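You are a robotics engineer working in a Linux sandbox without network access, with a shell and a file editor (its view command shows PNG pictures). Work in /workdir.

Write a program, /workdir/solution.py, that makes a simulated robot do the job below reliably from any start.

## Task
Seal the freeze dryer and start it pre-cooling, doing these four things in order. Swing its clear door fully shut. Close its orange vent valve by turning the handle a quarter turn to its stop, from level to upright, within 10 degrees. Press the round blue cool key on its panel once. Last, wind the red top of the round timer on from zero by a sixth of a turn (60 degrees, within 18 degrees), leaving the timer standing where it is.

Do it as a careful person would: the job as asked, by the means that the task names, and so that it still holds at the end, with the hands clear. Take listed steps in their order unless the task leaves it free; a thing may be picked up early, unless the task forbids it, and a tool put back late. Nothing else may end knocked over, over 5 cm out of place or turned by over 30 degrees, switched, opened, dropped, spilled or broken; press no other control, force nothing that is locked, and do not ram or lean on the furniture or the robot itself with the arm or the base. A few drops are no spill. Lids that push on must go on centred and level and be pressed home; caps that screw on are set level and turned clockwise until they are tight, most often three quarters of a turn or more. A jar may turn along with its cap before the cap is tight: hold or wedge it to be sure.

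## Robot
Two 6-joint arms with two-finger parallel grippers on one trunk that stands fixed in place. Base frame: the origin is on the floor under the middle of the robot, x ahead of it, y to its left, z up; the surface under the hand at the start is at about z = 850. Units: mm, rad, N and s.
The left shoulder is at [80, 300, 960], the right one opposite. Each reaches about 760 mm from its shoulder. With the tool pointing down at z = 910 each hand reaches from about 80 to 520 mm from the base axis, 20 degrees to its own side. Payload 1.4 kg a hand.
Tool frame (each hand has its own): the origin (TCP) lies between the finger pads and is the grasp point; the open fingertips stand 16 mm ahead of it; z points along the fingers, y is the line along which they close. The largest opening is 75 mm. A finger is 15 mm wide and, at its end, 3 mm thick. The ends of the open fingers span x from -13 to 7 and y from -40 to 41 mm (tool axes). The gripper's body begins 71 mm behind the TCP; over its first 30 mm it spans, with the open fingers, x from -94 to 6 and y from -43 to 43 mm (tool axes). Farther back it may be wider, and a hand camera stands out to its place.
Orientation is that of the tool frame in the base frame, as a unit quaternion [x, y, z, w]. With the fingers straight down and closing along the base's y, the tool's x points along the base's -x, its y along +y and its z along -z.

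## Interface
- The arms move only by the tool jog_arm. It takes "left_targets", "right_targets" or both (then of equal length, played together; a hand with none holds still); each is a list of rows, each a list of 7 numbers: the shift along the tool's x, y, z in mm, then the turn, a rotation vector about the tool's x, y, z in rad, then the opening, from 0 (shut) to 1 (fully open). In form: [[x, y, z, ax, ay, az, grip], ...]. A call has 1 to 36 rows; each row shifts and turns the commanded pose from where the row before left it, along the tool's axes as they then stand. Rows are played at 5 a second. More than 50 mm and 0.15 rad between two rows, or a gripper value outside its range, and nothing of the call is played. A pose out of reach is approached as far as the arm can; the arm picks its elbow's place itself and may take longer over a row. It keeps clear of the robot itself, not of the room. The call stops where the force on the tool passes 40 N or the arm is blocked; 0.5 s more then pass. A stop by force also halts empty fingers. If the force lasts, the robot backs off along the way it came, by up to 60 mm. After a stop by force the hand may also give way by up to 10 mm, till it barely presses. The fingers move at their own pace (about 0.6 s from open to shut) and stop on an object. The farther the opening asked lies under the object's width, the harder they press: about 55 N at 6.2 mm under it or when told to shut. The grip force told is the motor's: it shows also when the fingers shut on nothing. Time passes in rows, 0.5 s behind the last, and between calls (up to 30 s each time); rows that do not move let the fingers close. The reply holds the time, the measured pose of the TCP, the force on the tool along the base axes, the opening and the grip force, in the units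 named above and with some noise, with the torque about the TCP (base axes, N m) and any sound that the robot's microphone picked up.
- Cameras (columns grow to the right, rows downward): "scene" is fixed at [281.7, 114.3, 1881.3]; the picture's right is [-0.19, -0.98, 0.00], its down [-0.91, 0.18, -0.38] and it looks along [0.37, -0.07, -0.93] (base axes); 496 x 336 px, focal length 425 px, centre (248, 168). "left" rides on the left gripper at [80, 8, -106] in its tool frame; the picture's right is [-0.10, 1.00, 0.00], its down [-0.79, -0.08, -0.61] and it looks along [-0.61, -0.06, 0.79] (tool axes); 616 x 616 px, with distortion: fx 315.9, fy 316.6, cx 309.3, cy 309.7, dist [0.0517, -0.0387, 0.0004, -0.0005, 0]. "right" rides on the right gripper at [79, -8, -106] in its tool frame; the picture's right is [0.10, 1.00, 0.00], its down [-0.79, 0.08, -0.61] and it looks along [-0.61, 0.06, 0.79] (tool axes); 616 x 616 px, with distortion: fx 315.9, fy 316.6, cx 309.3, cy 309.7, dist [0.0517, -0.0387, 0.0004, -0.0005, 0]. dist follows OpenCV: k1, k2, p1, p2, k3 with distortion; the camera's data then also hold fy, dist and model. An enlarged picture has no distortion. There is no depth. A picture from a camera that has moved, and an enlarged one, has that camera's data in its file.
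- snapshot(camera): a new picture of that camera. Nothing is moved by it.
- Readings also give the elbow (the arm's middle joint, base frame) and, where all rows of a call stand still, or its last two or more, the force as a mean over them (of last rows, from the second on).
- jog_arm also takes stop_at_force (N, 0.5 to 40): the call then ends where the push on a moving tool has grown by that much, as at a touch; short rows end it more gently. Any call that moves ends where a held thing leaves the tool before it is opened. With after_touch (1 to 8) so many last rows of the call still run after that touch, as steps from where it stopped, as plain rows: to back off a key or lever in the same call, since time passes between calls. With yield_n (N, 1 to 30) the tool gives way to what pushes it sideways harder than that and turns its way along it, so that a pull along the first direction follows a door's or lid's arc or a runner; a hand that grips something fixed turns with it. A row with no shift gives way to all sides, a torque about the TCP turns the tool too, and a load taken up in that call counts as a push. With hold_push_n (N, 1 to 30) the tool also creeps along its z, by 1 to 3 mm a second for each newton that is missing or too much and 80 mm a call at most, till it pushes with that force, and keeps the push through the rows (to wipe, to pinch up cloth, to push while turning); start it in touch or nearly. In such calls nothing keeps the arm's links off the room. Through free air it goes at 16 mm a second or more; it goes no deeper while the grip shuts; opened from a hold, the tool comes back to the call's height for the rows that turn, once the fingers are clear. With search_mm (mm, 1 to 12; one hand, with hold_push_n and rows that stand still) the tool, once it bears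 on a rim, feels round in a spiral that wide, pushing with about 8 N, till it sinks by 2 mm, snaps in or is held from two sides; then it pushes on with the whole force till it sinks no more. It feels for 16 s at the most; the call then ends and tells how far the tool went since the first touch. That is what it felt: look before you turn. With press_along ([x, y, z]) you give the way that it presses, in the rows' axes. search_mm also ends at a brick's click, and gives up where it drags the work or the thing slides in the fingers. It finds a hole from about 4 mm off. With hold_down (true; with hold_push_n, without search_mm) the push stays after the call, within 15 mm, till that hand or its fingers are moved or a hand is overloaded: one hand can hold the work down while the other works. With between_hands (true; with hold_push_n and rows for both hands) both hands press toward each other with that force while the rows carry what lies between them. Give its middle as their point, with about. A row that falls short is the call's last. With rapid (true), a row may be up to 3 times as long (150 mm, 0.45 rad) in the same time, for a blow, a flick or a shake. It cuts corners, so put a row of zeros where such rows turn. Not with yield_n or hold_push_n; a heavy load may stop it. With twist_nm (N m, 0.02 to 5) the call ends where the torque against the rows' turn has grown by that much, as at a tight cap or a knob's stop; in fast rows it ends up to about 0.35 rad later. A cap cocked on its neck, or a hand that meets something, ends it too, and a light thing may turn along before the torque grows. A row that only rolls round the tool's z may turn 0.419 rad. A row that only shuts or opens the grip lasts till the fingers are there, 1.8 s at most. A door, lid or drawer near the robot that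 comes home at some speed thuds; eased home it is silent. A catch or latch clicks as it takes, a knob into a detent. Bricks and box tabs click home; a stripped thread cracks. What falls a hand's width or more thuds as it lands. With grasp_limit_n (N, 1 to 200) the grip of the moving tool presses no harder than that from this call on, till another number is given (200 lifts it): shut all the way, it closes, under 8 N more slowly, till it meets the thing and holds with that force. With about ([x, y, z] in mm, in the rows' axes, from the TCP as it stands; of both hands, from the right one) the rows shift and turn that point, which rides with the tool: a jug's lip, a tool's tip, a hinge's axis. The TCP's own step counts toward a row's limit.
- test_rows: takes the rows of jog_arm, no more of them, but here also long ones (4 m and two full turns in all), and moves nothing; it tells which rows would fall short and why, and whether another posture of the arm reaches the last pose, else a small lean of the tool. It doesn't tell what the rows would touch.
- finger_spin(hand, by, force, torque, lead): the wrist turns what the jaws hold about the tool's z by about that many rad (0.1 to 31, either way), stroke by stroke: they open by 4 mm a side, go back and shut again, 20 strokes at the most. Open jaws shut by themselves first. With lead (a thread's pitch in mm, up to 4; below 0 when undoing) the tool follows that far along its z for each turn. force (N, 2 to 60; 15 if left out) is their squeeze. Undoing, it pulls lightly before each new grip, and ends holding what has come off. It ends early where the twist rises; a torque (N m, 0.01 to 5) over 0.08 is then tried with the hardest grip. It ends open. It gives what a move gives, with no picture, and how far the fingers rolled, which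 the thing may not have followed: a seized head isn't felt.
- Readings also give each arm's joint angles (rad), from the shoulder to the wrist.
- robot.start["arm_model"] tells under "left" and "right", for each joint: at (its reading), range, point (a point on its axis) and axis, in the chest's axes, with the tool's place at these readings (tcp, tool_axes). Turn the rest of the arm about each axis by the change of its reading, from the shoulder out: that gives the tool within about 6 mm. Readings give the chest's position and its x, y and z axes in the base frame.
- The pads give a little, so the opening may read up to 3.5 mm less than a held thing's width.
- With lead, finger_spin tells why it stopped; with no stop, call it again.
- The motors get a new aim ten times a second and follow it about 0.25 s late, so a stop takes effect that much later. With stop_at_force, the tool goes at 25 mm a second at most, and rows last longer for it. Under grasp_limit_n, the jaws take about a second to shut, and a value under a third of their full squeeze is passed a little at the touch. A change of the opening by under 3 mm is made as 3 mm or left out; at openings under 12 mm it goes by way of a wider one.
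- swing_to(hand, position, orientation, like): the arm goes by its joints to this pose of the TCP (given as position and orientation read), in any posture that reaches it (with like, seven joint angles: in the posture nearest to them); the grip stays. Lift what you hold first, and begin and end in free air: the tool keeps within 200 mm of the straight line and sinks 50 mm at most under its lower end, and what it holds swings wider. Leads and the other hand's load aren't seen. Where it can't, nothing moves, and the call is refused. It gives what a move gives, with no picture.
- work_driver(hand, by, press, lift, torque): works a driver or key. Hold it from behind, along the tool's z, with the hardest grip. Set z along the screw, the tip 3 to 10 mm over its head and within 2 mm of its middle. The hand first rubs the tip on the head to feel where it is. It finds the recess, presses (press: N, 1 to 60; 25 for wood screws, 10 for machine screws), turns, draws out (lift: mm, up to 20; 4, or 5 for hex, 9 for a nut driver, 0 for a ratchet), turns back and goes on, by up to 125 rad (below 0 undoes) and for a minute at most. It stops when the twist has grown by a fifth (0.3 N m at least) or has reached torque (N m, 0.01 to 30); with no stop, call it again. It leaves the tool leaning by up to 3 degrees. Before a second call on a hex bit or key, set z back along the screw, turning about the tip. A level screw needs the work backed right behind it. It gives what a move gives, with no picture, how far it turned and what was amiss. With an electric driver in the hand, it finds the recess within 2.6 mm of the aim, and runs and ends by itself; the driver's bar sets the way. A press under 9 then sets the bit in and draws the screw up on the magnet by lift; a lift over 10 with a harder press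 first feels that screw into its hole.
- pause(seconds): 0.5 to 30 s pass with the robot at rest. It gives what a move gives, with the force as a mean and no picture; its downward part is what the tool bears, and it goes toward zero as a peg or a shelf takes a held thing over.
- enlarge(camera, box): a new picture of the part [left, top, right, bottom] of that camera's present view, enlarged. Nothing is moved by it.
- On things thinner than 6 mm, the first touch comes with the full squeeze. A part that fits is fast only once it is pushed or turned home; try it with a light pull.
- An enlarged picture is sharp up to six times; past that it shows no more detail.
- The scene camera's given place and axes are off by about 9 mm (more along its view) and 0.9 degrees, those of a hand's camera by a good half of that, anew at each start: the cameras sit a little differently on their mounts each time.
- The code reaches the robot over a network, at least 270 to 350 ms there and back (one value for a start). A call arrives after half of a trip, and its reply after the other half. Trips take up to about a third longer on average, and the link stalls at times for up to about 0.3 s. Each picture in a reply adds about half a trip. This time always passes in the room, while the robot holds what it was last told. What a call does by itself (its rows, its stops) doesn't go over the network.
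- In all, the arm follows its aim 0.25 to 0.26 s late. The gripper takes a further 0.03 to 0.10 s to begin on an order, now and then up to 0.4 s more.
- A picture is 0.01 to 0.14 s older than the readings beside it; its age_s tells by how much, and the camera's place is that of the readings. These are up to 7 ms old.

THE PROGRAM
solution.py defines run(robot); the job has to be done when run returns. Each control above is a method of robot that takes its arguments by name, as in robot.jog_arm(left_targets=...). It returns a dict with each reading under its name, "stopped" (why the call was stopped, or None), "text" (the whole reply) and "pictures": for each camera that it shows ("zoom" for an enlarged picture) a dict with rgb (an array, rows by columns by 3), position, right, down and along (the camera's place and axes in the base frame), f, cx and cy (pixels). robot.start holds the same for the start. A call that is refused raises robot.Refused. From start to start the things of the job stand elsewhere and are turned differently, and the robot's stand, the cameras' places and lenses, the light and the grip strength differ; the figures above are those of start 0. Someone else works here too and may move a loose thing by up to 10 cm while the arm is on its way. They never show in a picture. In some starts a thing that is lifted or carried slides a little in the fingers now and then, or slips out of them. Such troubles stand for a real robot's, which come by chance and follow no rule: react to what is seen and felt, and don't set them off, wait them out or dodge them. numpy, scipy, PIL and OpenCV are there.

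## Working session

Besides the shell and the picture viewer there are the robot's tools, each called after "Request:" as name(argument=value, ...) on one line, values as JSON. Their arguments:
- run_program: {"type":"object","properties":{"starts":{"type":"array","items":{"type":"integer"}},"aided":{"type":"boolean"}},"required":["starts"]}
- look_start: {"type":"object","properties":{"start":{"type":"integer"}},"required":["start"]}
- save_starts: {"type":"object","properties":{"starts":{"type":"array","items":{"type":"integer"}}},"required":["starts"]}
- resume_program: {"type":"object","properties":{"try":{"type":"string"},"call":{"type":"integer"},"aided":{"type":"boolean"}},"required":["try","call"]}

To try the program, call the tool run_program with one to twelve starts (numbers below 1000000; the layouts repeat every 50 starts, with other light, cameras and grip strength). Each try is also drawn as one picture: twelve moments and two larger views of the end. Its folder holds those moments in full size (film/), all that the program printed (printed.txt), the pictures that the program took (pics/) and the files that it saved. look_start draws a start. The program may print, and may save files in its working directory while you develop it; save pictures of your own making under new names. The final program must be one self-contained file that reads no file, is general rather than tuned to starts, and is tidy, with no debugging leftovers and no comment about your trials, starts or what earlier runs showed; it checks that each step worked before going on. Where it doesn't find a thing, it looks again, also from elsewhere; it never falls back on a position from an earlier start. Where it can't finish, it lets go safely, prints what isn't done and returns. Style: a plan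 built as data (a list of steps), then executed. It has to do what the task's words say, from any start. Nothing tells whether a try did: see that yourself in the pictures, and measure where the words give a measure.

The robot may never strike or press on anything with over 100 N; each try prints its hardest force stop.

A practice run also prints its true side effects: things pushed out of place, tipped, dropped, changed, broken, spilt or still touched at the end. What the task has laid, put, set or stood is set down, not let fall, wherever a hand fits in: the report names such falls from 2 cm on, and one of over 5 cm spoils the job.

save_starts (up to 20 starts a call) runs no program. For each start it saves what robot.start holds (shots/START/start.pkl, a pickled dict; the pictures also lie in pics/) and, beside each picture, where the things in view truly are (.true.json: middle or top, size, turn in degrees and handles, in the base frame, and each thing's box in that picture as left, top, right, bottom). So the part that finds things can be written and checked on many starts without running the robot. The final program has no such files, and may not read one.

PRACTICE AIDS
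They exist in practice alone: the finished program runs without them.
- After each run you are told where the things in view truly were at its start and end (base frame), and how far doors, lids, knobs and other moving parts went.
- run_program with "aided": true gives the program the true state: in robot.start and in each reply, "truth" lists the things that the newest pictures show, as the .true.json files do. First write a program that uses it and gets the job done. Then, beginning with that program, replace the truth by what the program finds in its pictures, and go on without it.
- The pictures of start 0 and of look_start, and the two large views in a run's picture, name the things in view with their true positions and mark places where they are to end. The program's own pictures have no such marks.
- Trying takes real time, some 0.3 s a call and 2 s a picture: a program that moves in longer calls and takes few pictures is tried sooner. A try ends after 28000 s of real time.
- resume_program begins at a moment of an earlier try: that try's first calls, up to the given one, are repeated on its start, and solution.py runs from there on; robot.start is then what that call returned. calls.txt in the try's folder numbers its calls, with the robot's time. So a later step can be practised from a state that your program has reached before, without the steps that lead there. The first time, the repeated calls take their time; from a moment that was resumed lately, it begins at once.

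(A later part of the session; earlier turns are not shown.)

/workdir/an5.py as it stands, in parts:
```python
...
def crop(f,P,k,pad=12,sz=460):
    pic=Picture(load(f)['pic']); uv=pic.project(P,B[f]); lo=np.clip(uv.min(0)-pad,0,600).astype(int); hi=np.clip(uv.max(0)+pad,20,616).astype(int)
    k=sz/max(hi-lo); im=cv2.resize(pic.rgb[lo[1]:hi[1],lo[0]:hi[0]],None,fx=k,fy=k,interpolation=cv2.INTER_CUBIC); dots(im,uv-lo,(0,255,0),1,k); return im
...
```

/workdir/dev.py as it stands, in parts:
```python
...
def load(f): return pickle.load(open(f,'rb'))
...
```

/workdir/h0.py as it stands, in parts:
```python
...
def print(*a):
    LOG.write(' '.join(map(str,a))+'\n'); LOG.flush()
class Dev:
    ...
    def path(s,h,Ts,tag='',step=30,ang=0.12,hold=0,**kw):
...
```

View /workdir/runs/051_start49/film.png

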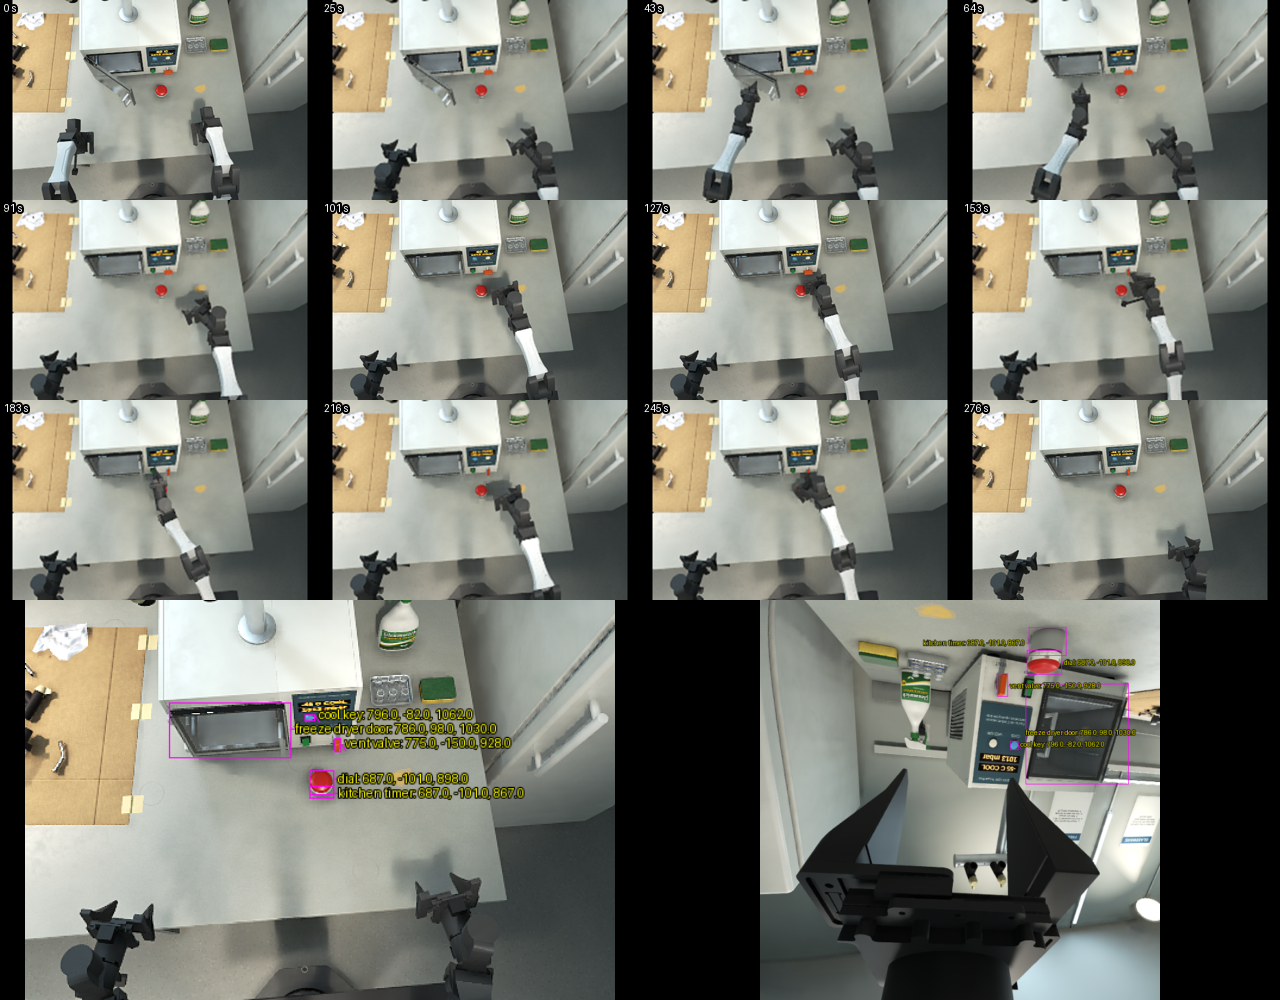

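```bash
cd /workdir && python - <<'EOF'
import glob,json,os,numpy as np
from PIL import Image,ImageDraw
tiles=[]
for d in sorted(glob.glob('runs/051_*')):
    calls=[l.split() for l in open(d+'/calls.txt') if l.strip()]
    # sequence of calls between snapshots: number of moves, then the camera of the snapshot
    snaps=[p for p in sorted(glob.glob(d+'/pics/*.json')) if not os.path.basename(p).startswith('000')]
    seq=[]
    for p in snaps:
        j=json.load(open(p)); cam=p.split('_')[-1][:-5]
        seq.append('S' if cam=='scene' else '%s%d,%d'%(cam[0],j['position'][0],j['position'][2]))
    print(d[9:],' '.join(seq))
    im=Image.open(d+'/film.png').convert('RGB').crop((760,600,1160,1000)).rotate(180)
    ImageDraw.Draw(im).text((4,4),d[9:],fill=(255,0,0)); tiles.append(im)
M=Image.new('RGB',(1600,1200))
for i,t in enumerate(tiles): M.paste(t,(i%4*400,i//4*400))
M.save('v/end051.png')
EOF
```

```text
start40 l304,1049 l286,1078 r306,1050 S l468,1038 r445,1029 r508,1017 S r590,904 S r506,1016 r593,1071 r632,1074 r654,1074 r508,1018 S l275,1094 l354,1071 l358,1037 l403,1033
start41 l305,1049 r304,1049 S l415,1036 r390,1031 r456,1018 S S r299,1098 r566,985 S r457,1016 r556,975 r595,976 r616,975 r455,1019 S r402,1054 r405,1020 r325,1016
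start42 l304,1048 l286,1077 l333,1075 r303,1049 S l414,1043 r389,1025 r458,1016 S S r352,1097 r568,978 S r456,1012 r559,969 r598,969 r619,969 r455,1015 S l357,1026 l374,996 l464,990
start43 l304,1049 r305,1049 S l414,1037 r395,1036 r453,1024 S S r223,1097 r555,993 S r453,1022 r553,978 r593,975 r614,977 r454,1024 S r354,1071 r353,1037 r297,1029
start44 l304,1049 l287,1077 r305,1049 S l418,1031 r401,1029 r459,1015 S S r375,1061 r581,987 S r461,1014 r562,970 r602,970 r623,969 r459,1015 r440,1049 S l397,978 l420,958 l508,949
start45 l305,1049 l287,1078 l333,1075 r304,1050 S l412,1043 r395,1026 r462,1014 S S r455,1059 r573,980 S r461,1010 r572,954 r612,955 r634,956 r461,1015 S r525,954 r541,936 r507,932
start46 l305,1048 r305,1049 S l400,1045 r385,1047 r449,1035 S S r325,1101 r544,1004 S r448,1034 r544,989 r582,993 r603,993 r447,1035 S r433,1055 r435,1024 r368,1019
start47 l304,1049 r304,1049 S l414,1037 r401,1022 r462,1011 S r543,898 S r459,1008 l564,970 l602,968 l622,967 r462,1010 S l215,1096 l235,1074 l240,1040 l314,1035
start48 l305,1050 l286,1078 r306,1050 S l417,1037 r392,1031 r459,1021 S S r386,1098 r567,990 S r457,1016 r558,978 r597,978 r618,979 r458,1021 S r465,1026 r472,997 r380,993
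start49 l304,1050 l287,1078 r303,1049 S l467,1036 r441,1029 r507,1018 S S r471,1026 r599,904 S r504,1016 r615,962 r654,966 r676,965 r505,1022 r482,1055 S r566,944 r583,927 r520,917
```

View /workdir/v/end051.png

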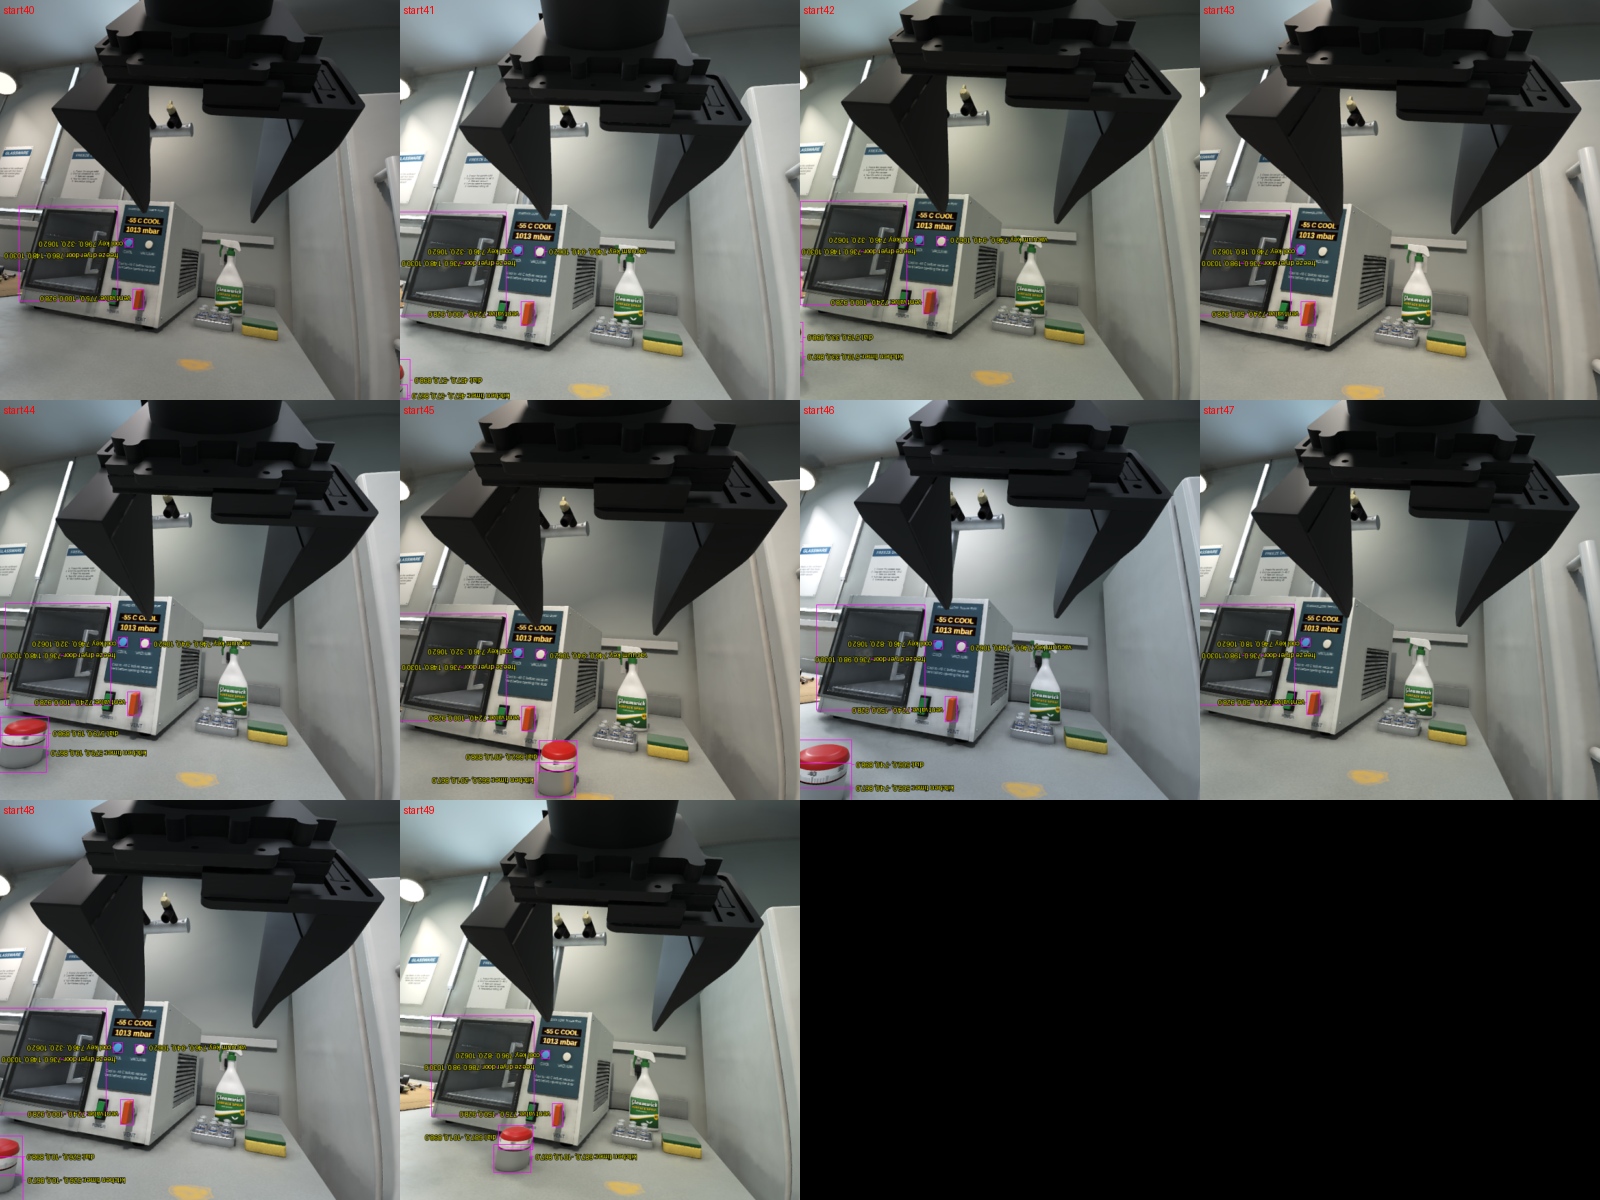

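```bash
cd /workdir && for d in runs/037_start0 runs/040_start0 runs/041_start0 runs/042_start0 runs/047_start100; do echo "== $d"; cat $d/printed.txt | cut -c1-200 | tail -4; [ -f $d/log.txt ] && grep -E 'look v[0-9]+ l|key_touch|poke|settle l' $d/log.txt | cut -c1-190 | tail -7; done; python - <<'EOF'
import pickle,numpy as np
s=pickle.load(open('shots/0/start.pkl','rb'))
m=s['arm_model']['left']; print(np.round(m['range'],2).tolist()); print(np.round(m['point']).tolist(), m['tcp'])
EOF
cat rj.py | head -40
```

```text
== runs/037_start0
close the vent valve: the fingers missed the valve
close the vent valve: the fingers did not get round the valve
close the vent valve: the fingers missed the valve
Not done: close the vent valve, press the cool key, wind the timer
    0 look v01 l NONE
    0 look v02 l 186 0.69 moved [-796.    25.4   -6.4   -3.6   15.5    4.8] D [ 778.1  -38.  1063.9] [-0.   0.1  0.2  3.6 -0.5  1.6]
== runs/040_start0
    0 look v01 l NONE
    0 look v02 l 182 0.67 moved [-795.1   26.5   -4.6   -3.4   16.3    4.4] D [ 778.   -37.9 1063.6] [ 0.   0.1  0.2  3.7 -0.5  1.6]
  101 look v05 l 178 0.88 moved [-4.4  2.  -1.7  1.6  1.6 -1.3] D [ 783.1  -37.7 1058.3] [-0.   1.   0.3  3.1 -0.3  1.5]
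  107 look v06 l 153 0.85 moved [-3.7 -3.4 -0.6  0.1 -0.1  0.2] D [ 786.8  -32.9 1058.6] [-0.   1.1  0.1  3.1  0.2  1.5]
  112 look v07 l 178 0.94 moved [ 2.6  1.7 -1.6  0.4 -0.   0.3] D [ 785.   -36.2 1057.5] [-0.   1.2  0.3  2.9 -0.1  1.5]
== runs/041_start0
    0 look v01 l NONE
    0 look v02 l 187 0.69 moved [-796.4   25.8   -4.3   -3.4   16.3    4.7] D [ 778.9  -38.1 1063.6] [-0.   0.2  0.2  3.6 -0.5  1.6]
== runs/042_start0
close the vent valve: the valve is out of reach
close the vent valve: the valve is out of reach
close the vent valve: the valve is out of reach
Not done: close the vent valve, press the cool key, wind the timer
    0 look v01 l NONE
    0 look v02 l 187 0.69 moved [-796.4   25.8   -4.3   -3.4   16.3    4.7] D [ 795.5  -35.2 1061.9] [-0.   0.2  0.2  3.6 -0.4  1.6]
== runs/047_start100
press the cool key: the cool key is out of reach
press the cool key: the cool key is out of reach
press the cool key: the cool key is out of reach
Not done: press the cool key, wind the timer
    0 look v01 l NONE
    0 look v02 l 150 0.54 moved [-797.1   33.    -1.1   -1.4   17.7    1.6] D [ 801.7  -34.3 1061.5] [-0.   0.3  0.2  3.6 -0.3  1.2]
   71 look v04 l 158 0.71 moved [-3.  -2.2  0.9  0.4  1.9  0.1] D [ 806.6  -30.1 1062.2] [-0.   0.7  0.3  3.4  0.3  1.6]
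  224 !! key_touch Unfinished('the cool key is out of reach')
  232 !! key_touch Unfinished('the cool key is out of reach')
  238 !! key_touch Unfinished('the cool key is out of reach')
[[-2.58, 3.02], [-1.54, 2.06], [0.0, 0.0], [0.03, 3.05], [-1.54, 1.54], [0.03, 3.11], [-2.06, 2.06]]
[[60.0, 300.0, -41.0], [80.0, 300.0, 0.0], [80.0, 300.0, 0.0], [197.0, 299.0, 237.0], [441.0, 298.0, 174.0], [481.0, 298.0, 101.0], [442.0, 298.0, 65.0]] [399.9, 297.7, -66.3]
exec(open('dev.py').read())
import re
def runjob(d,upto='v99'):
    """Rebuild a run's calibration from its recorded views."""
    d='runs/'+d; n=int(d.split('start')[1].split('_')[0]); j=fakejob(n%50) if n%50<30 else Job(Fake(0)); cache=f'/tmp/rj_{d[5:]}_{upto}.pkl'
    if os.path.exists(cache):
        for a,(rm,fm,S) in zip(j.arms,load(cache)): a.read_mount,a.found_mount=rm,fm; a.sightings=[(q,Sighting(*s)) for q,s in S]; a.calibrate()
        return j
    for l in open(d+'/log.txt'):
        m=re.search(r'look (v\d+) (.) \d',l)
        if not m or m[1]>upto: continue
        a=j.left if m[2]=='l' else j.right; rec=load(d+'/'+m[1]+'.pkl'); v,T=loadview(d+'/'+m[1]+'.pkl')
        if not a.sightings:
            a.read_mount=inverse(frame(position=(TABLE_HEIGHT - TABLE) * Z)@rec[6])@v.picture.read; a.found_mount=true_mount(Picture(loadpic(d+f'/pics/000_{a.side}.png')),a.read_mount)
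        s=fit_face(v.picture,v.hidden,face_outline(v.camera[:3,3],m[1]<='v02'),v.camera,(2.5,2))
        if s: a.sightings.append((a.motor_joints(v.picture.read@inverse(a.read_mount)),s)); a.calibrate()
    pickle.dump([(a.read_mount,a.found_mount,[(q,tuple(s)) for q,s in a.sightings]) for a in j.arms],open(cache,'wb'))
    return j
```

```bash
cd /workdir && cmp solution.py runs/051_start40/solution.py && echo "identical to the tested file"; grep -nE 'open\(|pickle|truth|np\.load|imwrite|trace|INJ|TODO|debug|layout|trial' solution.py; grep -nE '^(import|from) ' solution.py; grep -n 'print(' solution.py; awk 'length>120' solution.py | wc -l; python -c "
import solution; print([s.name for s in solution.PLAN])"
```

```text
identical to the tested file
7:from collections import namedtuple
8:from itertools import product
10:import cv2
11:import numpy as np
12:from scipy.ndimage import map_coordinates
13:from scipy.optimize import least_squares
14:from scipy.spatial.transform import Rotation
1495:            print(f"turning the timer's top: {trouble}")
1523:                print(f"The {arm.side} arm stays where it is: {trouble}")
1542:        print(f"{name}: {trouble}")
1559:            print("Not done:", ", ".join(step.name for step in PLAN[index:]))
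1562:        print(f"All done; the timer is wound by {job.wound:.0f} degrees.")
0
['find the dryer', 'shut the door', 'close the vent valve', 'press the cool key', 'wind the timer']
```

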